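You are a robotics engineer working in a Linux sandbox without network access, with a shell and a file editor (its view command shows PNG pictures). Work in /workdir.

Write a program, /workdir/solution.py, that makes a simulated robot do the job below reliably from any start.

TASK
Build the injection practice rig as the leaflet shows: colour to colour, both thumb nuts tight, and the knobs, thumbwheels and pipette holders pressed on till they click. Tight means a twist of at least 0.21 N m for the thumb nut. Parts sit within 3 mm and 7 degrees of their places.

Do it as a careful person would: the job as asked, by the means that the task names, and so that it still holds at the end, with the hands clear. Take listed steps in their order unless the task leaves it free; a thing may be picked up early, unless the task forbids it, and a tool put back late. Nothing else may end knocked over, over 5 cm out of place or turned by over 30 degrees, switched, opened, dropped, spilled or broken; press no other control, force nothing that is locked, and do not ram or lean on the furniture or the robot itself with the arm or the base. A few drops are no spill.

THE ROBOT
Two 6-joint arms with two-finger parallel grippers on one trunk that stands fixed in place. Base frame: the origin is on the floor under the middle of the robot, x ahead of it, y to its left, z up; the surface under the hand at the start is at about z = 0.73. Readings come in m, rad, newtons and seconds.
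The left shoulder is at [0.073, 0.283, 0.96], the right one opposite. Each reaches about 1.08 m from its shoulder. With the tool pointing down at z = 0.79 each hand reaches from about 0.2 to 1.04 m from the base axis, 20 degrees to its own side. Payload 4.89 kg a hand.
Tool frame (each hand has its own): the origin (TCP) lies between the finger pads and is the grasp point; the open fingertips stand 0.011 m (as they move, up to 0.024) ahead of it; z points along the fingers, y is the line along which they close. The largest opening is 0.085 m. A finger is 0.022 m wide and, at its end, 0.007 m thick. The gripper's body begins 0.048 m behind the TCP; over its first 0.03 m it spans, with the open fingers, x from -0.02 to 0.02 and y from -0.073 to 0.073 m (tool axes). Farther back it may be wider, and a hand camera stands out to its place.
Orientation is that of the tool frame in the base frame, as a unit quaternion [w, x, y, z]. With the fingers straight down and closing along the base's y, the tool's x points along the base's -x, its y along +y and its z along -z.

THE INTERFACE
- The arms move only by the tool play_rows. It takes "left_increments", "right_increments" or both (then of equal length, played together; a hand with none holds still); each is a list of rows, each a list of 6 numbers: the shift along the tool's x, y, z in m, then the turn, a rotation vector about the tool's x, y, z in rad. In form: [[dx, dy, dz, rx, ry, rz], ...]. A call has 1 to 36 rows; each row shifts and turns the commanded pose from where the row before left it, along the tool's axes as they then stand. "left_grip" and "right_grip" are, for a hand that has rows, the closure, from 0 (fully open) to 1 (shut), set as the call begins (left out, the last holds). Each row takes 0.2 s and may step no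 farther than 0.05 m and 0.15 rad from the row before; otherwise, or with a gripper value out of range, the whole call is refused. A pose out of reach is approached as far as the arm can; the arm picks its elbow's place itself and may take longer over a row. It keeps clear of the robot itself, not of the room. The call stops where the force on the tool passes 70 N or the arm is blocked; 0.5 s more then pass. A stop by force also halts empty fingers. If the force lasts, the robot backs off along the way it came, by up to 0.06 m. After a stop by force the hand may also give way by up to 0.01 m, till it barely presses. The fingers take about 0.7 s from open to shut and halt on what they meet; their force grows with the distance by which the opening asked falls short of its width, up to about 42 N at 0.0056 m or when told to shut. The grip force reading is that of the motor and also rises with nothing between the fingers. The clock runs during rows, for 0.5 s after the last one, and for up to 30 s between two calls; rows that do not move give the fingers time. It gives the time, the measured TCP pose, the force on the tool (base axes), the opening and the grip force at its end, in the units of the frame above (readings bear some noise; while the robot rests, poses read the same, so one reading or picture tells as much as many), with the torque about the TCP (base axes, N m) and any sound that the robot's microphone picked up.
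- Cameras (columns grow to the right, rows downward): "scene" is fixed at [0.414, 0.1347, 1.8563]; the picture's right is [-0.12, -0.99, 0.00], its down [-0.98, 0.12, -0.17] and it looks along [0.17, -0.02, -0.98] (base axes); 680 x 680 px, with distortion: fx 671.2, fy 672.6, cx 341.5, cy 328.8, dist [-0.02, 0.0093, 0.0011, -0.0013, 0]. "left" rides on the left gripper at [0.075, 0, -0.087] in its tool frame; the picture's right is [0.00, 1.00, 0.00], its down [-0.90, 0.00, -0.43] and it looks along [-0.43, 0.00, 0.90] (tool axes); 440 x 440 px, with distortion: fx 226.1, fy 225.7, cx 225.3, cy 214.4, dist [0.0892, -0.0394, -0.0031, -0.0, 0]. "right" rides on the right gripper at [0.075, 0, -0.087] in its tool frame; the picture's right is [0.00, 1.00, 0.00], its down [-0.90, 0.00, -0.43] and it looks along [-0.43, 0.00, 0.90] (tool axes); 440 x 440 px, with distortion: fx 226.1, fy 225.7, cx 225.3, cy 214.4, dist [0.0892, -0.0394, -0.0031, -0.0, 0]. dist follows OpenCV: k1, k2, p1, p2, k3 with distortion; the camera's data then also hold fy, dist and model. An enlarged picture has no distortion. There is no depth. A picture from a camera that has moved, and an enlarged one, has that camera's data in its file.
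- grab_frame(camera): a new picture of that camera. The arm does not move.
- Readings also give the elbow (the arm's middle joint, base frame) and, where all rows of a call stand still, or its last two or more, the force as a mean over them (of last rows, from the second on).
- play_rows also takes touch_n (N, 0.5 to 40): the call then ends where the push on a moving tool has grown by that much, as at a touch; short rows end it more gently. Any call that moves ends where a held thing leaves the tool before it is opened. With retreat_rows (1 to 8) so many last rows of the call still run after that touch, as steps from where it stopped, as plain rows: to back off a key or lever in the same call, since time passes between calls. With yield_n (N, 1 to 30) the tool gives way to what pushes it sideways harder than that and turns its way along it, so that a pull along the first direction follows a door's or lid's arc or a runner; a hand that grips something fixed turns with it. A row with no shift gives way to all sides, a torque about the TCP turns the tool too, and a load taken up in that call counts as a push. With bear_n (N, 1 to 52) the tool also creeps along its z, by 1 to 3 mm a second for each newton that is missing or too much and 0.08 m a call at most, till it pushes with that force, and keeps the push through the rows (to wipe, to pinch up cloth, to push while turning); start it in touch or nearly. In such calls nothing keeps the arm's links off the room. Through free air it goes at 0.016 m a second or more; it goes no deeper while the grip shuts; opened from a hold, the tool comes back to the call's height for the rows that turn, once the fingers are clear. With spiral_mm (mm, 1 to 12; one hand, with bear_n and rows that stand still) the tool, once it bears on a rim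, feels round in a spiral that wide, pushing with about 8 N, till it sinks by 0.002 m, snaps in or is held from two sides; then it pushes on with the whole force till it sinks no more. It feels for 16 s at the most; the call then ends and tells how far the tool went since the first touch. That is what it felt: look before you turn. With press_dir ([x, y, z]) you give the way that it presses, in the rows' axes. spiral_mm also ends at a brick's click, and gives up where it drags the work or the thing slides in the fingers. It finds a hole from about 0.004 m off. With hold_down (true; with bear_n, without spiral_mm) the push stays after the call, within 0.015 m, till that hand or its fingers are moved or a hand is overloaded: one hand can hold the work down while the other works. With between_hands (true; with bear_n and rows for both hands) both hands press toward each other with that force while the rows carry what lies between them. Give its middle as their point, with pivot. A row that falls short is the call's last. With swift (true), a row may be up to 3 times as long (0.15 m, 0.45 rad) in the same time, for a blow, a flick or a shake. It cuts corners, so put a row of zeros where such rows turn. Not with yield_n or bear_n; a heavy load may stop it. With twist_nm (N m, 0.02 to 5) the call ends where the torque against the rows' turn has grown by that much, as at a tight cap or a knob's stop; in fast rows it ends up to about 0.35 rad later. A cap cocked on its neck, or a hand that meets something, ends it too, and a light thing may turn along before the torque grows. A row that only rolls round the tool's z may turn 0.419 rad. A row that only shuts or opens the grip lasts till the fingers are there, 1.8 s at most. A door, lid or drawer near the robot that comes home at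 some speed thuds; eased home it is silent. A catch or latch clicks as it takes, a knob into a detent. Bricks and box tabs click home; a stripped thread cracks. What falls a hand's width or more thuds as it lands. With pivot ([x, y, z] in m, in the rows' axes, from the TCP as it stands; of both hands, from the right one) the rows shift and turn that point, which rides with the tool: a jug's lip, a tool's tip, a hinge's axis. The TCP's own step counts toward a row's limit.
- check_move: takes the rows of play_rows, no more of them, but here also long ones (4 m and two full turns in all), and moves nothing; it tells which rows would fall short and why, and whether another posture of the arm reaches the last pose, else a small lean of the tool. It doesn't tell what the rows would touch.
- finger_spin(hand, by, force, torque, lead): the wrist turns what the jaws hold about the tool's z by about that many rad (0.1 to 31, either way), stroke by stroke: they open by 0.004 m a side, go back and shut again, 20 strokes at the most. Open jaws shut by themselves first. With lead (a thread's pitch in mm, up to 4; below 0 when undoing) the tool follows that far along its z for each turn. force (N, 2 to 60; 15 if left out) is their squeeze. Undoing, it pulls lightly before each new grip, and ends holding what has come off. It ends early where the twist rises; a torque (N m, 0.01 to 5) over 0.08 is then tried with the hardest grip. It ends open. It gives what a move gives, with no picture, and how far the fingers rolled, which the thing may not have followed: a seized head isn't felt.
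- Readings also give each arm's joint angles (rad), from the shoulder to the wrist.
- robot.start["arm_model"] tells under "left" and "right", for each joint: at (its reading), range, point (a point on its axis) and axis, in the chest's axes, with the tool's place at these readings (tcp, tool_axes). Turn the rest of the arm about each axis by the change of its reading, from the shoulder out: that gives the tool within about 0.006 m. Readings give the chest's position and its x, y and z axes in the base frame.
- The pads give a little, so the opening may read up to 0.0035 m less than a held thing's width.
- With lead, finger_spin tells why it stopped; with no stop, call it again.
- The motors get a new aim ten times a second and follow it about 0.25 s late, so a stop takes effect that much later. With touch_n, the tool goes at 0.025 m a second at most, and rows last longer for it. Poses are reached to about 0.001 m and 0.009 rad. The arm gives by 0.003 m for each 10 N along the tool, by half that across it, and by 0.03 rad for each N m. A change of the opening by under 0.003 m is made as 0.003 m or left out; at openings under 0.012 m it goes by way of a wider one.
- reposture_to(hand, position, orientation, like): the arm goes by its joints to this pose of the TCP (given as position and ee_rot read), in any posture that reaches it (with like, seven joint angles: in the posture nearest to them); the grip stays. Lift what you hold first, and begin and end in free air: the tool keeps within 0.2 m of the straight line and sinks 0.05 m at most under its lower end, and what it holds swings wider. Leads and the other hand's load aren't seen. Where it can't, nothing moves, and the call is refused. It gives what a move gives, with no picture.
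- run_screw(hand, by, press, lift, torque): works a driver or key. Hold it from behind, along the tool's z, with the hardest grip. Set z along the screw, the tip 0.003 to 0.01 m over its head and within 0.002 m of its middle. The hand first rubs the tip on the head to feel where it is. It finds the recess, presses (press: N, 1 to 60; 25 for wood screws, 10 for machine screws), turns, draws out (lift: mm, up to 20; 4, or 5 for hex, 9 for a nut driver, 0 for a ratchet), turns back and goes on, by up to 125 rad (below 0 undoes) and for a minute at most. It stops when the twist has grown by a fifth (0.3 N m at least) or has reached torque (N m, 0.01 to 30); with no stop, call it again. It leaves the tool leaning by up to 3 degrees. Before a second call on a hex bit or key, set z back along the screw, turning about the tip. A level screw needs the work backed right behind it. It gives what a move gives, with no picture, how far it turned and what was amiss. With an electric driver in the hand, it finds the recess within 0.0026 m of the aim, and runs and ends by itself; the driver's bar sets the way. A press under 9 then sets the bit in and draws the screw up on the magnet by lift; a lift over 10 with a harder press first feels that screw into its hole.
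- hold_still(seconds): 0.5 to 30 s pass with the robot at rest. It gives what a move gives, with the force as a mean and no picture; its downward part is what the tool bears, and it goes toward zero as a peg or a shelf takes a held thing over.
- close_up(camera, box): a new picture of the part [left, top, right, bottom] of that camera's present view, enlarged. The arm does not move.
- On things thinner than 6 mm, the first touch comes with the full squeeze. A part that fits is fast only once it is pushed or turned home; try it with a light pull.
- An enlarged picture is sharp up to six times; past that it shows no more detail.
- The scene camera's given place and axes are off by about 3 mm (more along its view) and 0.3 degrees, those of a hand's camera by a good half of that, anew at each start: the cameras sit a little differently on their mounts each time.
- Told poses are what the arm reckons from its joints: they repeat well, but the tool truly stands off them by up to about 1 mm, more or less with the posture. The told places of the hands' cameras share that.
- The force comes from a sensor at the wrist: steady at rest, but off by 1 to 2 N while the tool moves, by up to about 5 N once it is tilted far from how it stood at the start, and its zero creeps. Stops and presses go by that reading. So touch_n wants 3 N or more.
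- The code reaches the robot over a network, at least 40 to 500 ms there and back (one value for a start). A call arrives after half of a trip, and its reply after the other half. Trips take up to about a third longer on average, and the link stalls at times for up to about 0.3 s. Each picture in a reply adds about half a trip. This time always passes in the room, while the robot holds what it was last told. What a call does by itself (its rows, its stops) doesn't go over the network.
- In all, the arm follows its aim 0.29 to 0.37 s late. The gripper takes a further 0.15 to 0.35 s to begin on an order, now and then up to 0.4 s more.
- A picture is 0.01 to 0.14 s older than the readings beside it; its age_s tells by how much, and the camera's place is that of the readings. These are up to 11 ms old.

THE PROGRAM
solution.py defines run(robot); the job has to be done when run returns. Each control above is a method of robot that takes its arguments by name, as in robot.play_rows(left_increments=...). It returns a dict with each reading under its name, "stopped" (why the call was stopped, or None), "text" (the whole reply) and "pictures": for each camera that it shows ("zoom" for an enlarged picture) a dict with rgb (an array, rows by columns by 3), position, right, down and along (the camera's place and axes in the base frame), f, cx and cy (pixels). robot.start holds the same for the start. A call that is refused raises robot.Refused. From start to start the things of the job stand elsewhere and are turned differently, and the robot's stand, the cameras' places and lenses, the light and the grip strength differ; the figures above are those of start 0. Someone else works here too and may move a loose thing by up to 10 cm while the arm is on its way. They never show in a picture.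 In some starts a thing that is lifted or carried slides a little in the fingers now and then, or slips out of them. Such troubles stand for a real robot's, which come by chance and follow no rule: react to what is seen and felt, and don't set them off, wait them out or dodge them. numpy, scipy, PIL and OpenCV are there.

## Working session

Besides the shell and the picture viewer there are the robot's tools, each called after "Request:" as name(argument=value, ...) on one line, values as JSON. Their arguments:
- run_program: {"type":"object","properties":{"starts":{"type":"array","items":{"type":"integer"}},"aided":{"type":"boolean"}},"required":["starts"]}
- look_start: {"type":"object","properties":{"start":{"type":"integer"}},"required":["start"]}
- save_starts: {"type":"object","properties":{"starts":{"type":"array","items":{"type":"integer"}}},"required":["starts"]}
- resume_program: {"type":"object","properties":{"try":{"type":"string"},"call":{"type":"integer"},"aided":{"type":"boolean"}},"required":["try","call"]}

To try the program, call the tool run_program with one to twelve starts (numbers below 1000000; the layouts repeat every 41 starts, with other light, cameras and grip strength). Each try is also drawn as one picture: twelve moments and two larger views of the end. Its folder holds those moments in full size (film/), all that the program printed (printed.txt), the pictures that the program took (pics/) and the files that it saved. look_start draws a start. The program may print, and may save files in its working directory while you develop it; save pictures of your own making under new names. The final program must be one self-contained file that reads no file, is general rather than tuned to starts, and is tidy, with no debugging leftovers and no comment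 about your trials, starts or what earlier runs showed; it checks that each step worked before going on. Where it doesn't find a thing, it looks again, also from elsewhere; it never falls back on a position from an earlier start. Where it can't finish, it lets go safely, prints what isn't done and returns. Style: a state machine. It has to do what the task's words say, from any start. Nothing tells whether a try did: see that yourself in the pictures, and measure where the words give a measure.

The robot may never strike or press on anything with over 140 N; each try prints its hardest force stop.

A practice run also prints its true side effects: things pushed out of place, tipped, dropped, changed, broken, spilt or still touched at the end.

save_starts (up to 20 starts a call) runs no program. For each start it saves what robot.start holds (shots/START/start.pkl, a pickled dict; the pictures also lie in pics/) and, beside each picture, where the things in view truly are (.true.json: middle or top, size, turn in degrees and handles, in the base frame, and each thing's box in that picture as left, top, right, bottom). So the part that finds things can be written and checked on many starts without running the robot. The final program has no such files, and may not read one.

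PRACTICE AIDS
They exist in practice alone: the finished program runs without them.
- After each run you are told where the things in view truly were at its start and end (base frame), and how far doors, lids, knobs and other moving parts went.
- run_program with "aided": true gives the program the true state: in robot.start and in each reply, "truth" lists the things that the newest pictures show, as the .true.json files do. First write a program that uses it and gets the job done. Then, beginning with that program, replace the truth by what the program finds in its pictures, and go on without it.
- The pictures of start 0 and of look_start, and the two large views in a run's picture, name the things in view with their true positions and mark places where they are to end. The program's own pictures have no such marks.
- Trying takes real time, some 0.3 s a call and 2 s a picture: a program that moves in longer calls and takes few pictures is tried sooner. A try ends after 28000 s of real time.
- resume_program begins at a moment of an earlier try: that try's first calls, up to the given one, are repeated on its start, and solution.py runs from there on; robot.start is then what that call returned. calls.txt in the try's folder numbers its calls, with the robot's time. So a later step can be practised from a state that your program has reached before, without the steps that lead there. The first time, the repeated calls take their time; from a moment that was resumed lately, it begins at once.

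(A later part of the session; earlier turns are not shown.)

```bash
cd /workdir && for s in 0 1 2 12; do echo "#### $s"; grep -E "TROUBLE|search|examine|drag|tighten|pressed|pushed|RELAY|!!|survey" runs/029_start$s/trace.txt | grep -v "the twist" | cut -c1-170; grep "==" runs/029_start$s/trace.txt | tail -1; done
```

```text
#### 0
    1 survey stage ins:85 dish: riser:88,84,84,82,65 teal coar:94,52 red coars:95,48 fine driv:87,82,89,87,50 gold arm:93,82 thumb nut:79,56,73,61,54 knob:90,91,46 teal b
    9 search merit 0.22/38 ev -0.5 alt -0.8 at [76.9 27.6 2.1]
   10 search merit 0.20/71 ev -0.8 alt -1.0 at [71.3 20.3 1.7]
   11 search merit 0.21/35 ev -0.5 alt -0.8 at [68.0 21.4 2.1]
   12 search merit 0.18/64 ev -1.0 alt -1.3 at [49.4 30.7 2.8]
   13 search merit 0.22/63 ev -0.7 alt -0.8 at [71.1 21.4 4.3]
   14 search merit 0.18/62 ev -0.9 alt -1.1 at [53.7 -3.1 3.5]
   15 search merit 0.18/68 ev -1.0 alt -1.1 at [35.3 18.5 1.8]
   16 search merit 0.90/431 ev 12.4 alt 2.1 at [88.6 -14.7 0.6]
   17 examine merit 0.86/407 ev 11.2 alt 4.8 at [88.6 -14.7 0.6] lie=[-0.00 -0.00 1.00]
      !! call 132: stopped in row 6 (left hand): the held thing left the tool []
   31 TROUBLE why=the part slipped out
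   32 search merit 0.57/230 ev 4.0 alt 3.6 at [79.7 22.5 1.8]
   33 examine merit 0.38/255 ev 1.3 alt 0.9 at [80.0 21.6 2.0] lie=[-0.00 0.00 1.00]
   34 search merit 0.81/335 ev 9.4 alt 8.4 at [69.0 11.8 2.3]
   35 examine merit 0.82/306 ev 9.1 alt 7.9 at [69.0 11.8 2.4] lie=[0.00 0.00 1.00]
   43 plan teal coarse drive left w70 o84 ang [113.  25.] tcp [ 0. -0. 22.] RELAY up [0. 0. 1.]
      !! call 177: stopped in row 9 (left hand): the held thing left the tool []
   46 TROUBLE why=the part slipped out
   47 search merit 0.91/616 ev 15.1 alt 12.3 at [80.2 44.4 1.1]
   48 examine merit 0.91/643 ev 15.4 alt 10.8 at [80.2 44.4 1.1] lie=[0.00 -0.00 1.00]
   63 plan fine drive left w48 o62 ang [79. 25.] tcp [-0. -2. 27.] RELAY up [0. 0. 1.]
      !! call 249: stopped in row 8 (left hand): the held thing left the tool []
   77 TROUBLE why=the part slipped out
   78 search merit 0.92/466 ev 13.4 alt 13.2 at [69.2 -7.0 0.9]
   79 examine merit 0.88/464 ev 12.4 alt 10.6 at [69.2 -7.0 1.0] lie=[-0.00 -0.00 1.00]
      !! call 342: stopped in row 3 (left hand): the torque grew by the amount asked []
  115 tighten twists=[12.0 16.0 16.0 17.0 22.0 26.0 29.0 32.0]
      !! call 375: stopped in row 10 (left hand): the torque grew by the amount asked []
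  126 tighten twists=[0.0 1.0 1.0 1.0 1.0 2.0 2.0 2.0 2.0 2.0 3.0 3.0 3.0 4.0]
      !! call 413: stopped in row 3 (left hand): the torque grew by the amount asked []
  133 tighten twists=[9.0 9.0 12.0 12.0 17.0 18.0 20.0 22.0 30.0 33.0]
      !! call 440: None ['heard: snap']
  142 pushed shift [-0.2 0.3 0.5 -0.0 -0.7 0.1] short=-1.74 force=[-6.5 0.8 26.8]
      !! call 455: None ['heard: snap']
  151 pushed shift [-0.3 0.1 0.3 -0.2 -0.0 0.1] short=-1.81 force=[-6.5 2.9 27.3]
      !! call 470: None ['heard: snap']
  160 pushed shift [-0.1 -0.0 -1.3 0.2 -0.2 0.0] short=-5.18 force=[-6.4 2.0 24.3]
      !! call 485: None ['heard: snap']
  169 pushed shift [-0.7 -0.0 -0.8 0.1 -0.3 -0.1] short=-5.63 force=[-7.0 3.3 25.4]
  178 search merit 0.57/59 ev 2.1 alt 0.9 at [55.9 10.1 8.0]
  179 examine merit 0.52/27 ev 1.2 alt 0.6 at [55.6 9.9 1.1] lie=[0.00 0.00 1.00]
  180 search merit 0.66/52 ev 2.6 alt 2.3 at [48.0 15.0 5.7]
  181 examine merit 0.47/170 ev 2.2 alt 1.1 at [48.5 15.3 1.9] lie=[0.00 0.00 1.00]
  182 search merit 0.73/128 ev 4.9 alt 2.4 at [75.1 -2.9 3.5]
  183 examine merit 0.82/301 ev 9.1 alt 0.7 at [75.4 -3.4 2.4] lie=[-0.00 0.00 1.00]
      !! call 562: None ['heard: snap']
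  198 pushed shift [-1.0 -0.1 0.4 0.0 -0.4 -0.2] short=-1.94 force=[-4.1 0.4 23.7]
      !! call 577: None ['heard: snap']
  207 pushed shift [-1.6 0.1 1.5 0.1 -0.4 -0.0] short=-3.00 force=[-2.6 0.1 25.2]
== call 581 t=1426 cpu=190 real=3643 None
#### 1
    1 survey stage ins:86 dish:89,89 riser:81,77,89,83 teal coar:97,55 red coars:90 fine driv:84,81,90,85,49 gold arm:94,88,65,61 thumb nut:80,82,71,54,54 knob:93,88,48 t
   59 plan gold arm left w24 o38 ang [-50. -10.] tcp [ 0.  0. 28.] RELAY up [0. 0. 1.]
   94 examine merit 0.84/203 ev 7.7 alt 2.0 at [63.5 42.3 10.0] lie=[0.00 0.00 1.00]
  102 examine merit 0.79/204 ev 6.9 alt 2.8 at [63.4 42.3 10.0] lie=[-0.00 0.00 1.00]
      !! call 320: stopped in row 15 (left hand): the torque grew by the amount asked []
  126 tighten twists=[3.0 5.0 5.0 7.0 8.0 8.0 8.0 16.0 19.0 22.0 27.0 34.0 39.0]
      !! call 379: stopped in row 3 (left hand): the torque grew by the amount asked []
  142 tighten twists=[17.0 18.0 18.0 21.0 25.0 30.0 30.0]
      !! call 403: None ['heard: snap']
  151 pushed shift [-0.2 -0.5 0.4 -0.3 0.2 -0.1] short=-1.94 force=[-4.9 1.4 26.6]
      !! call 419: None ['heard: snap']
  160 pushed shift [-0.6 0.0 1.3 0.1 -0.2 0.4] short=-2.80 force=[-6.8 1.1 25.3]
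  169 pushed shift [0.0 -0.2 -7.3 -0.0 -0.5 -0.3] short=0.71 force=[-6.2 -0.9 25.5]
      !! call 436: None ['heard: snap']
  170 pushed shift [-0.4 0.5 -0.8 0.2 0.1 -1.1] short=-5.69 force=[-6.8 -4.8 29.6]
      !! call 451: None ['heard: snap']
  179 pushed shift [-0.6 0.1 -0.5 -0.4 0.2 -0.3] short=-5.94 force=[-6.8 2.0 26.0]
      !! call 492: None ['heard: snap']
  202 pushed shift [-1.0 0.5 0.2 -0.0 -0.1 -0.1] short=-1.70 force=[-3.0 -1.0 24.2]
  211 pushed shift [-0.8 0.2 -0.4 -0.3 -0.5 -0.2] short=-1.08 force=[-1.6 0.2 26.3]
      !! call 515: None ['heard: snap']
  213 pressed left=4.30 sank=1.54 force=[-8.9 0.1 46.4] clicked=True
== call 519 t=1182 cpu=50 real=4176 None
#### 2
    1 survey stage ins:93 dish:87,87,50 riser:88,83,78,72 teal coar:96 red coars:85 fine driv:96,90,87,90,52 gold arm:97,91,56,55,50 thumb nut:81,64,80,47 knob:91,89,48 t
      !! call 46: stopped in row 7 (left hand): the held thing left the tool []
    5 TROUBLE why=the part slipped out
    6 search merit 0.84/568 ev 12.8 alt 10.2 at [88.4 40.5 0.8]
    7 examine merit 0.76/556 ev 10.8 alt 8.2 at [88.4 40.5 0.9] lie=[0.01 -0.00 1.00]
   37 plan teal coarse drive left w50 o64 ang [-89. -10.] tcp [ -0. -20.  33.] RELAY up [0. 0. 1.]
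   55 plan fine drive left w48 o62 ang [71. 25.] tcp [-0. -2. 27.] RELAY up [0. 0. 1.]
      !! call 248: stopped in row 15 (left hand): the torque grew by the amount asked []
  100 tighten twists=[8.0 9.0 11.0 11.0 11.0 17.0 19.0 20.0 22.0 22.0 29.0 39.0]
      !! call 282: stopped in row 12 (left hand): the held thing left the tool []
  109 TROUBLE why=the part slipped out
  112 examine merit 0.78/203 ev 6.8 alt 2.7 at [69.6 -0.0 9.9] lie=[0.00 -0.00 1.00]
      !! call 318: stopped in row 15 (left hand): the torque grew by the amount asked []
  122 tighten twists=[15.0 21.0 28.0 29.0 35.0]
      !! call 342: None ['heard: snap']
  131 pushed shift [0.2 -0.4 -0.1 -0.2 -0.4 0.1] short=-1.47 force=[-6.7 1.7 26.7]
      !! call 357: None ['heard: snap']
  140 pushed shift [-0.2 -0.1 0.8 -0.3 -0.1 -0.4] short=-2.27 force=[-5.1 4.2 25.1]
      !! call 367: stopped in row 7 (left hand): the held thing left the tool []
  145 TROUBLE why=the part slipped out
  146 search merit 0.90/388 ev 11.7 alt 5.6 at [79.6 24.6 7.5]
  147 examine merit 0.84/349 ev 10.2 alt 4.6 at [79.6 24.6 7.6] lie=[-0.27 0.00 0.96]
  155 pushed shift [0.5 0.3 -6.1 -0.4 0.2 -0.1] short=-0.47 force=[-3.2 0.2 24.6]
      !! call 394: None ['heard: snap']
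  156 pushed shift [0.4 0.3 -2.2 -0.4 0.1 -0.1] short=-4.36 force=[-7.5 2.2 30.7]
      !! call 409: None ['heard: snap']
  165 pushed shift [-0.9 -0.0 -0.9 -0.3 0.2 -0.3] short=-5.52 force=[-3.2 0.7 26.1]
  188 pushed shift [-1.6 -0.4 -0.4 -0.0 -0.1 -0.1] short=-1.11 force=[-3.5 0.6 25.5]
      !! call 458: None ['heard: snap']
  190 pressed left=5.10 sank=0.20 force=[-9.0 2.7 49.6] clicked=True
      !! call 474: None ['heard: snap']
  199 pushed shift [-1.4 0.1 0.4 0.2 -0.3 0.0] short=-1.93 force=[-3.8 -0.4 25.8]
== call 478 t=1084 cpu=81 real=2751 None
#### 12
    1 survey stage ins:86,51 dish:88,88,47 riser:93,76,85,72,51 teal coar:92,54 red coars:96,50,45 fine driv:88,85,81,76,55 gold arm:92,97,56,55,53 thumb nut:72,67,65,49 
    3 drag way=[-0.12 0.07 0.00] ang=[-170.0 -40.0]
    4 dragged shift [1.1 1.8 1.5 -0.4 0.3 0.3] force=[2.6 -0.8 5.2]
    5 examine merit 0.80/531 ev 11.6 alt 10.0 at [95.7 36.4 0.8] lie=[-0.00 -0.00 1.00]
      !! call 116: stopped in row 11 (left hand): the held thing left the tool ['heard: thud']
   38 TROUBLE why=the part slipped out
   39 search merit 0.94/583 ev 15.4 alt 12.6 at [91.8 21.2 1.1]
   40 examine merit 0.93/632 ev 15.9 alt 10.7 at [91.7 21.2 1.1] lie=[-0.00 0.00 1.00]
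   51 plan red coarse drive right w50 o64 ang [27. 10.] tcp [-0.  0. 26.] RELAY up [0. 0. 1.]
      !! call 168: stopped in row 9 (right hand): the held thing left the tool ['heard: thud']
   58 TROUBLE why=the part slipped out
   59 search merit 0.94/622 ev 15.8 alt 12.6 at [79.6 -18.0 1.1]
   60 examine merit 0.85/606 ev 13.5 alt 9.9 at [79.7 -18.0 1.1] lie=[0.00 0.00 1.00]
   82 plan gold arm left w70 o84 ang [61. 20.] tcp [-0.  2. 22.] RELAY up [0. 0. 1.]
      !! call 296: stopped in row 15 (left hand): the torque grew by the amount asked []
  113 tighten twists=[8.0 9.0 10.0 10.0 12.0 12.0 16.0 18.0 30.0 32.0]
      !! call 347: stopped in row 15 (left hand): the torque grew by the amount asked []
  128 tighten twists=[7.0 8.0 14.0 17.0 19.0 23.0 27.0 36.0 39.0]
      !! call 373: None ['heard: snap']
  137 pushed shift [0.2 0.3 0.2 0.0 -0.4 0.1] short=-1.72 force=[-5.0 1.0 26.3]
      !! call 389: None ['heard: snap']
  146 pushed shift [0.1 0.1 0.4 -0.1 -0.4 -0.0] short=-1.85 force=[-7.8 -2.9 26.2]
      !! call 405: None ['heard: snap']
  155 pushed shift [-0.3 -0.3 -0.8 0.0 -0.2 0.1] short=-5.70 force=[-6.1 1.8 22.6]
  164 pushed shift [1.0 0.5 -7.9 -0.0 0.1 -0.0] short=1.40 force=[-4.8 -2.6 26.1]
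  165 pushed shift [1.7 -0.5 -6.4 -0.3 0.0 0.1] short=-0.11 force=[-6.4 -3.6 30.5]
      !! call 426: None ['heard: snap']
  166 pushed shift [-1.5 -1.9 2.6 -0.1 -0.3 0.6] short=-9.17 force=[-1.0 -4.0 35.4]
  184 search merit 0.87/195 ev 8.0 alt 4.8 at [76.1 35.6 0.9]
  185 examine merit 0.87/300 ev 10.0 alt 4.7 at [76.1 35.5 0.9] lie=[-0.01 0.01 1.00]
      !! call 483: None ['heard: snap']
  193 pushed shift [-1.0 -0.3 -0.7 -0.1 -0.3 0.4] short=-0.86 force=[-3.3 0.7 26.6]
      !! call 499: None ['heard: snap']
  202 pushed shift [-0.8 0.1 0.8 0.1 -0.5 0.3] short=-2.27 force=[-2.7 -2.1 26.5]
== call 503 t=1150 cpu=109 real=3076 None
```

```bash
cd /workdir && cat src/10_geom.py src/20_shape.py src/25_kit.py
```

```text
import collections
import contextlib
import functools
import heapq
import itertools
import re

import cv2
import numpy as np
from scipy.spatial.distance import cdist
from scipy.spatial.transform import Rotation

MM = 0.001
DEG = np.pi / 180
BENCH_Z = 0.73
inv = np.linalg.inv
norm = np.linalg.norm


class Trouble(Exception):
    """Something did not go as planned."""


class Dropped(Trouble):
    """The held part has left the fingers."""


# ---------------------------------------------------------------- poses (4 x 4 matrices)

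def pose(x=0.0, y=0.0, z=0.0, yaw=0.0):
    c, s = np.cos(yaw), np.sin(yaw)
    return np.array([[c, -s, 0, x], [s, c, 0, y], [0, 0, 1, z], [0, 0, 0, 1.0]])


def twist(six):
    """The pose that a shift and a rotation vector stand for."""
    out = np.eye(4)
    out[:3, :3] = cv2.Rodrigues(np.array(six[3:], float))[0]
    out[:3, 3] = six[:3]
    return out


def untwist(frame):
    return np.r_[frame[:3, 3], Rotation.from_matrix(frame[:3, :3]).as_rotvec()]


def pitch(angle):
    return twist([0, 0, 0, 0, angle, 0])


def upended(up):
    """The shortest turn that makes this direction point up."""
    axis = np.array([up[1], -up[0] - 1e-9, 0])
    return twist([0, 0, 0, *(axis / norm(axis) * np.arctan2(norm(axis), up[2]))])


def about(point, turn):
    return pose(*point) @ turn @ pose(*-np.asarray(point))


def raised(frame, height):
    return pose(z=height) @ frame


def apply(frame, points):
    return np.asarray(points) @ frame[:3, :3].T + frame[:3, 3]


def yaw_of(frame):
    return np.arctan2(frame[1, 0], frame[0, 0])


def wrap(angle):
    return (angle + np.pi) % (2 * np.pi) - np.pi


def apart(a, b):
    """Level distance between two poses."""
    return norm(a[:2, 3] - b[:2, 3])


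def lean_of(frame):
    return np.arccos(np.clip(frame[2, 2], -1, 1))


UP = np.array([0.0, 0.0, 1.0])
DOWN = np.diag([1.0, -1.0, -1.0, 1.0])


# ---------------------------------------------------------------- shapes

class Shape:
    """A rigid thing as edges, round rods, solids and coloured spots. It is built in mm, with z up from its foot."""

    def __init__(self, step=2.0):
        self.step = step
        self.points, self.tangents = np.zeros((0, 3)), np.zeros((0, 3))
        self.rods, self.solids, self.hulls, self.spots = [], [], [], []
        self.skin, self.middle = np.zeros((0, 3)), np.zeros(3)
        self.reach, self.clear = 0.0, False

    def add(self, points, tangents):
        self.points = np.vstack([self.points, points * MM])
        self.tangents = np.vstack([self.tangents, tangents])

    def along(self, a, b):
        a, b = np.array(a, float), np.array(b, float)
        count = max(2, int(norm(b - a) / self.step + 0.37))
        return a + np.outer((np.arange(count) + 0.5) / count, b - a), (b - a) / norm(b - a)

    def line(self, a, b):
        points, way = self.along(a, b)
        self.add(points, np.tile(way, (len(points), 1)))

    def rectangle(self, x0, x1, y0, y1, z):
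        corners = [(x0, y0, z), (x1, y0, z), (x1, y1, z), (x0, y1, z)]
        for a, b in zip(corners, corners[1:] + corners[:1]):
            self.line(a, b)

    def circle(self, x, y, z, radius):
        count = max(20, int(2 * np.pi * radius / self.step + 0.37))
        a = np.arange(count) * 2 * np.pi / count
        self.add(np.c_[x + radius * np.cos(a), y + radius * np.sin(a), z + 0 * a],
                 np.c_[-np.sin(a), np.cos(a), 0 * a])

    def rod(self, a, b, radius):
        points, way = self.along(a, b)
        self.rods.append((points * MM, way, radius * MM))

    def solid(self, is_round, middle, half, slant, grain):
        """A box or an upright drum, slanted about its y axis, with points spread over its surface."""
        frame, half = pose(*np.multiply(middle, MM)) @ pitch(slant), np.abs(half) * MM
        grid = np.stack(np.meshgrid(*[np.linspace(-1, 1, int(2 * h / MM / grain) + 2) for h in half]), -1).reshape(-1, 3)
        grid = grid[np.abs(grid).max(1) > 0.999]
        if is_round:
            grid[:, :2] /= np.maximum(norm(grid[:, :2], axis=1, keepdims=True), 1)
        self.solids.append((is_round, inv(frame), half))
        self.hulls.append(apply(frame, grid * half))
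        self.skin = np.vstack(self.hulls)
        self.middle = self.hulls[0].mean(0)
        self.reach = norm(self.skin, axis=1).max()

    def box(self, x0, x1, y0, y1, z0, z1, slant=0.0):
        low, high = np.array([x0, y0, z0]), np.array([x1, y1, z1])
        self.solid(False, (low + high) / 2, (high - low) / 2, slant, 4 * self.step)

    def drum(self, x, y, radius, z0, z1, slant=0.0):
        self.solid(True, (x, y, (z0 + z1) / 2), (radius, radius, (z1 - z0) / 2), slant, 4 * self.step)

    def spot(self, colour, points):
        self.spots.append((colour, np.array(points, float) * MM))

    def outline(self, eye):
        """Edge points and their tangents, as seen from a place in the shape's own frame."""
        points, tangents = [self.points], [self.tangents]
        for axis, way, radius in self.rods:
            out = eye - axis[0]
            out = out - way * (out @ way)
            near = min(radius / max(norm(out), 1e-6), 1.0)
            out /= max(norm(out), 1e-6)
            for side in (1, -1):
                points.append(axis + radius * (near * out + side * np.sqrt(1 - near ** 2) * np.cross(way, out)))
                tangents.append(np.tile(way, (len(axis), 1)))
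        return np.vstack(points), np.vstack(tangents)

    def hides(self, eye, points, grow):
        """Which of the points lie behind one of the solids, these grown by so much."""
        hidden = np.zeros(len(points), bool)
        for is_round, inward, half in () if self.clear else self.solids:
            start, ray, half = apply(inward, eye), (points - eye) @ inward[:3, :3].T + 1e-12, half + grow
            a, b = (-half - start) / ray, (half - start) / ray
            enter, leave = np.maximum(np.minimum(a, b).max(1), 0), np.minimum(np.maximum(a, b).min(1), 1)
            if is_round:
                square = (ray[:, :2] ** 2).sum(1)
                middle = -ray[:, :2] @ start[:2] / square
                chord = np.sqrt(np.maximum(middle ** 2 - (start[:2] @ start[:2] - half[0] ** 2) / square, 0))
                enter, leave = np.maximum(enter, middle - chord), np.minimum(leave, middle + chord)
            hidden |= enter < leave
        return hidden

    def distance(self, points):
        """How far the nearest of the points is from the solids; below zero inside."""
        least = 1.0
        for is_round, inward, half in self.solids:
            local = np.abs(apply(inward, points))
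            if is_round:
                local[:, 0], local[:, 1] = np.hypot(local[:, 0], local[:, 1]), 0
            out = local - half
            least = min(least, (norm(np.maximum(out, 0), axis=1) + np.minimum(out.max(1), 0)).min())
        return least


def around(radius, z, count=8, x=0.0, y=0.0):
    return [(x + radius * np.cos(a), y + radius * np.sin(a), z) for a in np.arange(count) * 2 * np.pi / count]


# ---------------------------------------------------------------- the things of the kit and of the room, in mm

SIDES = {"teal": -1, "red": 1}


def block(length, width, height, colour, bevel=0.2, holes=()):
    shape = Shape()
    x, y = length / 2, width / 2
    for z, inset in ((0, 0), (height, bevel)):
        shape.rectangle(inset - x, x - inset, inset - y, y - inset, z)
        for hole_x, hole_y, radius in holes:
            shape.circle(hole_x, hole_y, z, radius)
    for corner in itertools.product((-x, x), (-y, y)):
        shape.line((*corner, 1), (*corner, height - 1))
    shape.box(-x, x, -y, y, 0, height)
    shape.spot(colour, list(itertools.product((4 - x, 0, x - 4), (4 - y, y - 4), [0.6 * height])))
    return shape


def puck(radius, height, colour, top, foot=0.0, bore=0.0):
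    shape = Shape()
    shape.circle(0, 0, height, top)
    shape.circle(0, 0, foot + 0.5, radius)
    if bore:
        shape.circle(0, 0, 0, bore)
    shape.rod((0, 0, foot + 2), (0, 0, height - 2), radius)
    shape.drum(0, 0, radius, foot, height - 0.5)
    shape.spot(colour, around(radius - 4, 0.6 * height))
    return shape


def add_pin(shape, x, y, radius, foot, top):
    shape.circle(x, y, top, radius - 0.95)
    shape.rod((x, y, foot + 1), (x, y, top - 2), radius)
    shape.drum(x, y, radius, foot, top - 1)


def base_shape():
    shape = Shape(4.0)
    shape.rectangle(-161.7, 161.7, -69.7, 69.7, 15.2)
    shape.box(-161.7, 161.7, -69.7, 69.7, 0, 15.2)
    shape.circle(0, 30, 23.6, 35.86)
    shape.circle(0, 30, 23.6, 29.5)
    shape.circle(0, 30, 15.2, 35.9)
    shape.drum(0, 30, 35.86, 15, 23.6)
    shape.spot("black", around(32.5, 23, 8, 0, 30))
    for colour, side in SIDES.items():
        for radius, z in ((15.4, 29.5), (11.46, 29.5), (15.4, 15.2)):
            shape.circle(70 * side, -42, z, radius)
        shape.drum(70 * side, -42, 15.4, 15, 29.5)
        shape.rectangle(103 * side, 147 * side, -62.6, -49.7, 15.6)
        shape.rectangle(100 * side, 150 * side, -46.1, -42.1, 15.6)
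        add_pin(shape, 140 * side, 30, 4, 20, 93)
        add_pin(shape, 120 * side, 30, 3, 20, 79.1)
        shape.spot(colour, [(x * side, y, 15.6) for x in (106, 125, 144) for y in (-61, -44)])
    return shape


def insert_shape():
    shape = puck(29, 14, "grey", 28.8)
    shape.circle(0, 0, 14, 19.7)
    shape.circle(0, 0, 11, 14.9)
    return shape


def dish_shape():
    shape = Shape()
    shape.circle(0, 0, 12, 18.9)
    shape.circle(0, 0, 10, 18.9)
    for x, y, z in around(9, 2.2, 6):
        shape.circle(x, y, z, 2.95)
    shape.drum(0, 0, 19, 0, 12)
    shape.clear = True
    shape.spot("pink", around(9, 4.2, 6))
    return shape


def fine_shape():
    shape = block(48, 36, 18, "black", holes=[(10, 0, 4.96), (-10, 0, 4.03)])
    for x, y in itertools.product(range(-16, 17, 4), (-18, 18)):
        shape.line((x + 0.5, y, 3.5), (x + 0.5, y, 8.8 if x % 16 else 14))
    return shape


def nut_shape():
    shape = puck(14.8, 16, "grey", 14, foot=3, bore=4.3)
    shape.circle(0, 0, 0, 8)
    shape.drum(0, 0, 8, 0, 3)
    return shape


def coarse_shape(colour):
    side = SIDES[colour]
    shape = block(50, 70, 22, colour, holes=[(9 * side, 17, 4.7), (-11 * side, 17, 3.83)])
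    add_pin(shape, 9 * side, -19, 4, 22, 31)
    return shape


def gold_shape():
    shape = block(70, 24, 12, "gold", holes=[(21, 0, 4.6), (1, 0, 3.7)])
    shape.rectangle(-26, -20, -3, 3, 18.5)
    shape.rectangle(-24.85, -21.15, -1.85, 1.85, 20)
    shape.box(-26, -20, -3, 3, 12, 18.5)
    return shape


def wheel_shape():
    shape = puck(16.8, 16, "black", 16, bore=4.5)
    shape.circle(0, 0, 16, 8.95)
    return shape


def barrel_shape(colour):
    shape = Shape()
    for z, radius in ((0.5, 10.9), (21.6, 10.9), (40, 10.9), (46, 10.15)):
        shape.circle(0, 0, z, radius)
    shape.rod((0, 0, 2), (0, 0, 44), 10.9)
    shape.drum(0, 0, 10.9, 0, 45.3)
    add_pin(shape, 0, 0, 4, 46, 55)
    shape.spot(colour, around(11, 26, 12) + around(11, 35, 12))
    return shape


def holder_shape(colour):
    """The block with the pipette that slants down through it towards +x."""
    shape = block(40, 18, 16, colour, bevel=0.25)
    shape.rectangle(-13.5, -6.5, -3.5, 3.5, 0)
    slant = 37 * DEG
    for first, last, radius in ((-17, -4, 2), (-26, -20, 2.9), (24, 55, 2), (60, 66, 3), (68, 94, 0.8)):
        a, b = (np.array([4 + d * np.cos(slant), 0, 16 - d * np.sin(slant)]) for d in (first, last))
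        if radius > 1:
            shape.rod(a, b, radius)
        shape.solid(True, (a + b) / 2, (radius, radius, (last - first) / 2), np.pi / 2 + slant, 6)
    return shape


def rack_shape():
    shape = Shape(4.0)
    shape.rectangle(-125, 125, -20, 20, 3)
    shape.box(-125, 125, -20, 20, 0, 3)
    for side in SIDES.values():
        shape.box(95 * side, 121 * side, -13, 13, 0, 58)
    return shape


def bench_shape():
    """The work place, from the yellow line's front end; x runs to the back and y to the left."""
    shape = Shape(12.0)
    shape.line((0, -200, 0), (0, 800, 0))
    shape.line((0, 800, 0), (800, 800, 0))
    for y in (-5, 5):
        shape.line((5, y, 0), (795, y, 0))
    shape.spot("gold", [(x, 0, 0) for x in range(10, 800, 20)])
    return shape


def leaflet_shape():
    """The leaflet on its stand, from the middle of its lower edge; it leans back along x."""
    shape = Shape(8.0)
    shape.line((0, -211, 2), (0, 211, 2))
    for y in (-211, 211):
        shape.line((0, y, 2), (154, y, 259))
    shape.solid(False, (79, 0, 129), (2, 211, 151), np.arctan2(154, 259), 200)
    shape.box(0, 160, -211, 211, 0, 3)
    return shape


class Kind:
    """A sort of thing, in mm and degrees.

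    face: the height at which it is sought; turn: the yaw after which it looks alike; cell: the grain of that search;
    doubles: the yaws that only a close fit tells apart; rest: its pitch as it stands on the bench.
    grip: the fingertips' height over its foot; slant: how far the hand may be tilted to it when it goes on;
    depth: how far it goes onto its place; spare: how much of that it may have left when the hand stops;
    button: for a part that clicks on, the x and z at which it is pressed and the fingers' opening for that.
    """

    def __init__(self, name, shape, face, turn, cell=1.5, doubles=(0,), rest=0, grip=3, slant=0, depth=0, spare=0, button=None):
        self.name, self.shape = name, shape
        self.is_round, _, self.half = shape.solids[0] if shape.solids else (False, None, None)
        self.face, self.cell, self.grip, self.depth, self.spare = np.multiply((face, cell, grip, depth, spare), MM)
        self.turn, self.slant, self.doubles = turn * DEG, slant * DEG, np.multiply(doubles, DEG)
        self.up = np.array([-np.sin(rest * DEG), 0, np.cos(rest * DEG)])
        self.button = button and tuple(np.multiply(button, MM))


BENCH = Kind("bench", bench_shape(), 0, 360, 6)
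LEAFLET = Kind("leaflet", leaflet_shape(), 2, 360, 4)
BASE = Kind("base", base_shape(), 17, 360, 4)
RACK = Kind("rack", rack_shape(), 3, 180, 3)
INSERT = Kind("stage insert", insert_shape(), 13, 0, grip=5.5, slant=15, depth=4.6)
DISH = Kind("dish", dish_shape(), 13, 60, doubles=(-20, 0, 20), grip=4.5, slant=15, depth=4)
RISER = Kind("riser", block(44, 26, 14, "grey", 0.4, [(10, 0, 4.88), (-10, 0, 3.99)]), 13, 180, doubles=(0, 180), depth=78, spare=7)
FINE = Kind("fine drive", fine_shape(), 17, 180, doubles=(0, 180), depth=42)
GOLD = Kind("gold arm", gold_shape(), 13, 360, grip=2.5, depth=24)
NUT = Kind("thumb nut", nut_shape(), 17, 0, depth=12, spare=7.5)
KNOB = Kind("knob", puck(11.8, 18, "blue", 11.4, bore=4.5), 17, 0, slant=23, depth=9, spare=1.5, button=(0, 18, 0))
WHEEL = Kind("thumbwheel", wheel_shape(), 17, 0, slant=23, depth=9, spare=1.5, button=(0, 16, 0))
COARSE = {c: Kind(c + " coarse drive", coarse_shape(c), 22, 360, depth=64) for c in SIDES}
BARREL = {c: Kind(c + " barrel", barrel_shape(c), 46, 0, grip=18, slant=30, depth=14) for c in SIDES}
HOLDER = {c: Kind(c + " pipette holder", holder_shape(c), 16, 180, rest=-22.3, slant=23, depth=8, spare=6.5,
                  button=(-10, 16, 9.5)) for c in SIDES}
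```

```bash
cd /workdir && cat src/40_arm.py src/50_room.py
```

```text
# ---------------------------------------------------------------- the arms

UPPER_ARM, FOREARM, WRIST_SIDE, WRIST_LINK, TOOL_LENGTH = 0.425, 0.392, 0.134, 0.100, 0.242
FULL_OPENING = 0.0853


def fingertip(opening):
    """How far the fingertips stand ahead of the TCP: they swing forward as they shut."""
    return np.sqrt(0.0575 ** 2 - (0.037 - (0.085 - opening) / 2) ** 2) - 0.033


@functools.lru_cache(maxsize=None)
def hand_shape(opening):
    """The gripper in the tool frame, for an opening in whole mm."""
    shape = Shape(1.6)
    tip, gap = fingertip(opening * MM) / MM, opening / 2
    for side in (1, -1):
        shape.box(-11, 11, side * gap, side * (gap + 7.5), tip - 7, tip)
        shape.box(-11, 11, side * gap, side * (gap + 13.5), tip - 38, tip - 6)
    shape.step = 3.0
    for side in (1, -1):
        shape.box(-19.5, 19.5, side * (gap - 1), side * (gap + 29), tip - 58, tip - 39)
    shape.box(-20, 20, -min(gap + 41, 72), min(gap + 41, 72), -62, -48)
    shape.box(-20, 20, -64 - gap / 5, 64 + gap / 5, -97, -62)
    shape.step = 5.0
    shape.drum(0, 0, 39, -200, -97)
    return shape


def camera_shape():
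    """The camera, its bracket and the box opposite, in the tool frame."""
    shape = Shape(3.0)
    shape.box(69, 95, -16, 16, -112, -86, -25 * DEG)
    shape.box(38, 74, -7, 7, -118, -108, -25 * DEG)
    shape.box(-51, -28, -15, 15, -119, -81)
    return shape


CAMERA = camera_shape()


def tool_pose(position, yaw, tilt=0.0):
    """A tool that points down with its camera on the side given by yaw, then tilted about its closing line."""
    return pose(*position, yaw) @ DOWN @ pitch(tilt)


def tool_angles(tool):
    yaw = np.arctan2(tool[0, 1], -tool[1, 1])
    level = pose(yaw=-yaw) @ tool
    return yaw, np.arctan2(level[0, 2], -level[2, 2])


class Arm:
    """One arm with its gripper and camera: what it can reach, where it was told to be, and what it last read."""

    def __init__(self, robot, name):
        self.robot, self.name = robot, name
        self.side = 1 if name == "left" else -1
        start = robot.start
        self.shoulder = np.array(start["chest position"]) + start["arm_model"][name]["point"][0]
        self.roll_limit = start["arm_model"][name]["range"][-1][1]
        self.clicked = False
        self.read(start)
        picture = start["pictures"][name]
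        self.lens = {key: picture[key] for key in ("f", "cx", "cy", "dist")}
        self.frame_size = len(picture["rgb"])
        self.mount = inv(self.tool) @ camera_pose(picture)
        self.correction = np.eye(4)
        self.rest = tool_pose([0.42, 0.3 * self.side, 1.27], np.pi)

    def read(self, reply):
        w, x, y, z = reply[self.name + "_ee_rot"]
        self.tool = pose(*reply[self.name + "_position"])
        self.tool[:3, :3] = Rotation.from_quat([x, y, z, w]).as_matrix()
        self.force = np.array(reply[self.name + "_wrist_force"])
        self.torque = np.array(reply[self.name + "_ft_torque"])
        self.opening, self.stopped = reply[self.name + "_width"], reply["stopped"]
        self.listen(reply)

    def listen(self, reply):
        self.clicked |= bool(re.search("heard:.*(snap|click)", reply["text"]))
        return reply

    def posture(self, tool, spare=0.008):
        """Elbow, the two wrist points and the roll of the last joint for a tool pose; None out of reach."""
        centre = tool[:3, 3] - TOOL_LENGTH * tool[:3, 2]
        out = centre - self.shoulder
        level = norm(out[:2])
        if level < 0.28:
            return None
        pan = np.arctan2(out[1], out[0]) + self.side * np.arcsin(WRIST_SIDE / level)
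        ahead, across = np.array([np.cos(pan), np.sin(pan), 0]), np.array([-np.sin(pan), np.cos(pan), 0])
        link = np.cross(tool[:3, 2], across)
        link /= norm(link)
        wrist = centre - WRIST_LINK * link + self.side * WRIST_SIDE * across
        span = norm(wrist - self.shoulder)
        if not 0.24 < span < UPPER_ARM + FOREARM - spare:
            return None
        rise = np.arcsin((wrist[2] - self.shoulder[2]) / span)
        rise += np.arccos((UPPER_ARM ** 2 + span ** 2 - FOREARM ** 2) / (2 * UPPER_ARM * span))
        elbow = self.shoulder + UPPER_ARM * (np.cos(rise) * ahead + [0, 0, np.sin(rise)])
        roll = np.arctan2(np.cross(-link, tool[:3, 0]) @ tool[:3, 2], -link @ tool[:3, 0])
        if abs(roll) > self.roll_limit - 7 * spare:
            return None
        return elbow, wrist, centre - WRIST_LINK * link, roll

    def rolled(self, place, roll):
        """The upright tool at a place, with the last joint at this roll."""
        out = place - self.shoulder
        return tool_pose(place, np.arctan2(out[1], out[0]) + self.side * np.arcsin(WRIST_SIDE / norm(out[:2])) + np.pi - roll)

    def course(self, start, goal, step=0.048, turn=0.14):
        """Tool poses on the straight way to the goal, turning the way round that the wrist allows."""
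        ends = []
        for tool in (start, goal):
            yaw, tilt = tool_angles(tool)
            out = tool[:3, 3] - TOOL_LENGTH * tool[:3, 2] - self.shoulder
            pan = np.arctan2(out[1], out[0]) + self.side * np.arcsin(min(WRIST_SIDE / norm(out[:2]), 1))
            posture = self.posture(tool, spare=0)
            middle = pan + np.pi - (posture[3] if posture else 0)
            yaw = middle + wrap(yaw - middle)
            rest = untwist(inv(tool_pose(tool[:3, 3], yaw, tilt)) @ tool)
            ends.append(np.r_[tool[:3, 3], yaw, tilt, rest])
        change = ends[1] - ends[0]
        count = int(max(norm(change[:3]) / step, (norm(change[3:5]) + norm(change[8:])) / turn)) + 1
        places = [ends[0] + change * (i + 1) / count for i in range(count)]
        return [tool_pose(p[:3], p[3], p[4]) @ twist(p[5:]) for p in places]

    def play(self, poses, opening=None, **options):
        """Goes through the poses; tells whether it got to the last one unhindered."""
        if opening is not None:
            options[self.name + "_grip"] = float(np.clip(1 - opening / FULL_OPENING, 0, 1))
        chain = [self.tool, *poses]
        rows = [untwist(inv(a) @ b).round(8).tolist() for a, b in zip(chain, chain[1:])]
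        for first in range(0, len(rows), 36):
            options[self.name + "_increments"] = rows[first:first + 36]
            self.read(self.robot.play_rows(**options))
            if self.stopped and "left the tool" in self.stopped:
                raise Dropped("the part slipped out")
            if self.stopped:
                return False
        return True

    def move(self, *goals, opening=None, first_step=0.048):
        """Goes straight from goal to goal. The arm lands best after a last row of a few mm, so each leg ends with one."""
        poses = [self.tool]
        for goal in goals:
            poses += self.course(poses[-1], goal, first_step if goal is goals[0] else 0.048)
            last = untwist(inv(poses[-2]) @ goal)
            share = 1 / max(norm(last[:3]) / 0.005, norm(last[3:]) / 0.04, 1e-9)
            if share < 0.6:
                poses.insert(-1, poses[-2] @ twist(last * (1 - share)))
            poses.append(goal)
        if self.play(poses[1:], opening) and norm((self.tool - goal)[:3, 3]) > 0.003:
            self.play([*self.course(self.tool, goal, 0.02), goal])
        if self.stopped or norm((self.tool - goal)[:3, 3]) > 0.008:
            raise Trouble("the arm was held up")

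    def feel(self, distance, touch, gentle=0.006, way=UP):
        """Goes so far against a direction, slowly at first and at last; gives the distance left where it touched something."""
        start, depths = self.tool, [0.0]
        while depths[-1] < distance:
            is_slow = depths[-1] < gentle or depths[-1] > distance - 0.011
            depths.append(min(depths[-1] + (0.0015 if is_slow else 0.005), distance))
        self.play([pose(*(-depth * way)) @ start for depth in depths[1:]], touch_n=touch)
        return distance - (start[:3, 3] - self.tool[:3, 3]) @ way

    def bear(self, force, poses=None, **options):
        """Presses straight down, standing still or going through the poses."""
        if self.tool[2, 2] > -np.cos(2 * DEG):
            options["press_dir"] = (-self.tool[2, :3]).tolist()
        self.play(poses or [self.tool] * 2, bear_n=force, **options)

    def roll(self, angle, *then, **options):
        """Turns about the fingers' own line, clockwise from behind; tells whether it got all the way."""
        turns = np.linspace(0, angle, int(abs(angle) / 0.41) + 2)[1:]
        return self.play([*(self.tool @ pose(yaw=turn) for turn in turns), *then], **options)

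    def grip(self, opening):
        self.play([self.tool], opening)

    def look(self, box=None):
        """An enlarged picture of a part of this hand's view, or of all of it."""
        box = [0, 0, self.frame_size, self.frame_size] if box is None else [int(v) for v in box]
        picture = self.listen(self.robot.close_up(camera=self.name, box=box))["pictures"]["zoom"]
        return View(picture, self, [(hand_shape(round(self.opening / MM)), self.tool)])

    def look_at(self, points):
        """An enlarged picture that just holds these points, as far as the camera sees them."""
        lens, size = self.lens, self.frame_size
        seen = apply(inv(self.tool @ self.mount @ self.correction), points)
        flat = np.clip(seen[:, :2] / np.maximum(seen[:, 2:], 0.01), -1.1, 1.1)
        square = (flat ** 2).sum(1, keepdims=True)
        pixels = flat * (1 + lens["dist"][0] * square + lens["dist"][1] * square ** 2) * lens["f"]
        pixels = np.clip(pixels + (lens["cx"], lens["cy"]), 0, size)
        low, high = pixels.min(0), pixels.max(0)
        side = int(np.clip((high - low).max(), size / 6 + 1, size))
        corner = np.clip((low + high - side) / 2, 0, size - side).astype(int)
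        return self.look([*corner, *(corner + side)])


# ---------------------------------------------------------------- the room and the free space in it

LEFT_WALL, BACK_WALL = 0.822, 0.82
AMPLE = 0.03


class Thing:
    def __init__(self, kind, frame, lost=False):
        self.kind, self.frame, self.lost = kind, frame, lost
        self.seated = False

    @property
    def centre(self):
        return apply(self.frame, self.kind.shape.middle)

    def surroundings(self, margin):
        """Points round the thing, for framing a picture of it."""
        skin = self.kind.shape.skin
        return apply(self.frame, list(itertools.product(*zip(skin.min(0) - margin, skin.max(0) + margin))))


def square(middle, half):
    return np.asarray(middle) + half * np.array([(1, 1, 0), (1, -1, 0), (-1, 1, 0), (-1, -1, 0)])


class Room:
    """Where everything stands, and how near a pose of an arm comes to it."""

    def __init__(self, bench, leaflet):
        self.bench, self.leaflet = bench, leaflet
        self.things = []

    def others(self, *but):
        return [thing for thing in self.things if thing not in but and not thing.lost]

    def known(self, *but):
        return [(thing.kind.shape, thing.frame) for thing in self.others(*but)]

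    def is_taken(self, centre, *but):
        return any(norm(thing.centre - centre) < 0.007 for thing in self.others(*but))

    def to_fixtures(self, points):
        inside = apply(inv(self.bench), points)
        walls = min(LEFT_WALL - inside[:, 1].max(), BACK_WALL - inside[:, 0].max())
        return min(walls - 0.004, LEAFLET.shape.distance(apply(inv(self.leaflet), points)))

    def to_things(self, points, but=(), most=AMPLE, owner=None):
        """The least gap between points and the things; where it is small, also between the things and the points' owner."""
        least = most
        points = points[points[:, 2] < BENCH_Z + 0.13 + most]
        for thing in self.others(*but) if len(points) else ():
            shape = thing.kind.shape
            near = points[norm(points[:, :2] - thing.frame[:2, 3], axis=1) < shape.reach + most]
            gap = shape.distance(apply(inv(thing.frame), near)) if len(near) else most
            if owner and 0 < gap < 0.015:
                gap = min(gap, owner[0].distance(apply(inv(owner[1]) @ thing.frame, shape.skin)))
            least = min(least, gap)
        return least

    def clearance(self, arm, tool, opening, but=(), load=None):
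        """The least gap round an arm at this pose, up to AMPLE; below zero if it hits something or does not reach."""
        posture = arm.posture(tool)
        if posture is None:
            return -1.0
        joints = np.array([*posture[:3], tool[:3, 3] - TOOL_LENGTH * tool[:3, 2]])
        links = np.linspace(joints[:-1], joints[1:], 4).reshape(-1, 3)
        hand = hand_shape(round(opening / MM))
        skin, camera = apply(tool, hand.skin), apply(tool, CAMERA.skin)
        least = min(self.to_fixtures(links) - 0.055, links[:, 2].min() - BENCH_Z - 0.08,
                    8 * (skin[:, 2].min() - BENCH_Z - 0.0008), camera[:, 2].min() - BENCH_Z - 0.003)
        if least < 0:
            return least
        points = np.vstack([skin, camera] + ([] if load is None else [apply(tool, load)]))
        return min(least, self.to_fixtures(points), self.to_things(points, but, owner=(hand, tool)),
                   self.to_things(links, but, 0.1) - 0.07)

    def route(self, arm, start, goal, opening, but=(), load=None):
        """Corners of a low, free way from one pose to another."""
        hub = np.array([0.55, 0.2 * arm.side, 0])
        ends = [(end[:3, 3], min(self.clearance(arm, end, opening, but, load), 0.018) - 0.004) for end in (start, goal)]

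        def is_free(a, b):
            for tool in arm.course(a, b, 0.025, 0.2):
                need = min(0.014, *(max(gap, -0.006) + 0.15 * norm(tool[:3, 3] - end) for end, gap in ends))
                if self.clearance(arm, tool, opening, but, load) < need and not np.allclose(tool, start):
                    return False
            return True

        def away(end, height, pull):
            """Above an end, drawn towards the middle of the arm's range and less tilted."""
            way = (hub - end[:3, 3]) * (1, 1, 0)
            place = end[:3, 3] + way * min(pull / (norm(way) + 1e-6), 1) + max(height - end[2, 3], 0) * UP
            yaw, tilt = tool_angles(end)
            return tool_pose(place, yaw, tilt * max(1 - pull / 0.15, 0)) if pull else pose(*(place - end[:3, 3])) @ end

        if is_free(start, goal):
            return [goal]
        low = min(start[2, 3], goal[2, 3])
        for pull in (0, 0.06, 0.15, 0.4):
            for height in low + np.array([0.03, 0.06, 0.09, 0.12, 0.16, 0.22, 0.3]):
                for before, after in dict.fromkeys([(pull, 0), (0, pull), (pull, pull)]):
                    corners = [start, away(start, height, before), away(goal, height, after), goal]
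                    if all(is_free(corners[i], corners[i + 1]) for i in (1, 0, 2)):
                        return [b for a, b in zip(corners, corners[1:]) if not np.allclose(a, b)]
        raise Trouble("there is no free way")

    def free_arc(self, arm, place, opening, but):
        """The first and last roll of the widest free turn of an upright tool at a place."""
        rolls = np.linspace(-1, 1, 31) * (arm.roll_limit - 0.15)
        runs = itertools.groupby(rolls, lambda roll: self.clearance(arm, raised(arm.rolled(place, roll), 0.005), opening, but) > 0.007)
        arc = max((list(run) for is_free, run in runs if is_free), key=len, default=[])
        if len(arc) < 3:
            raise Trouble("there is no room to turn")
        return arc[0], arc[-1]

    def viewpoint(self, arm, target, distance, yaw, keep_yaw=0.3):
        """A free pose that points the tool at the target, as upright, as close and as near this yaw as can be."""
        choices = itertools.product(np.arange(-180, 180, 20) * DEG, np.arange(-45, 46, 7.5) * DEG, (0, 0.03, 0.06, 0.1))
        for turn, tilt, more in sorted(choices, key=lambda c: keep_yaw * abs(c[0]) + abs(c[1]) + 4 * c[2]):
            tool = tool_pose(target, yaw + turn, tilt) @ pose(z=-distance - more)
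            if self.clearance(arm, tool, FULL_OPENING) > 0.02:
                return tool
        return None
```

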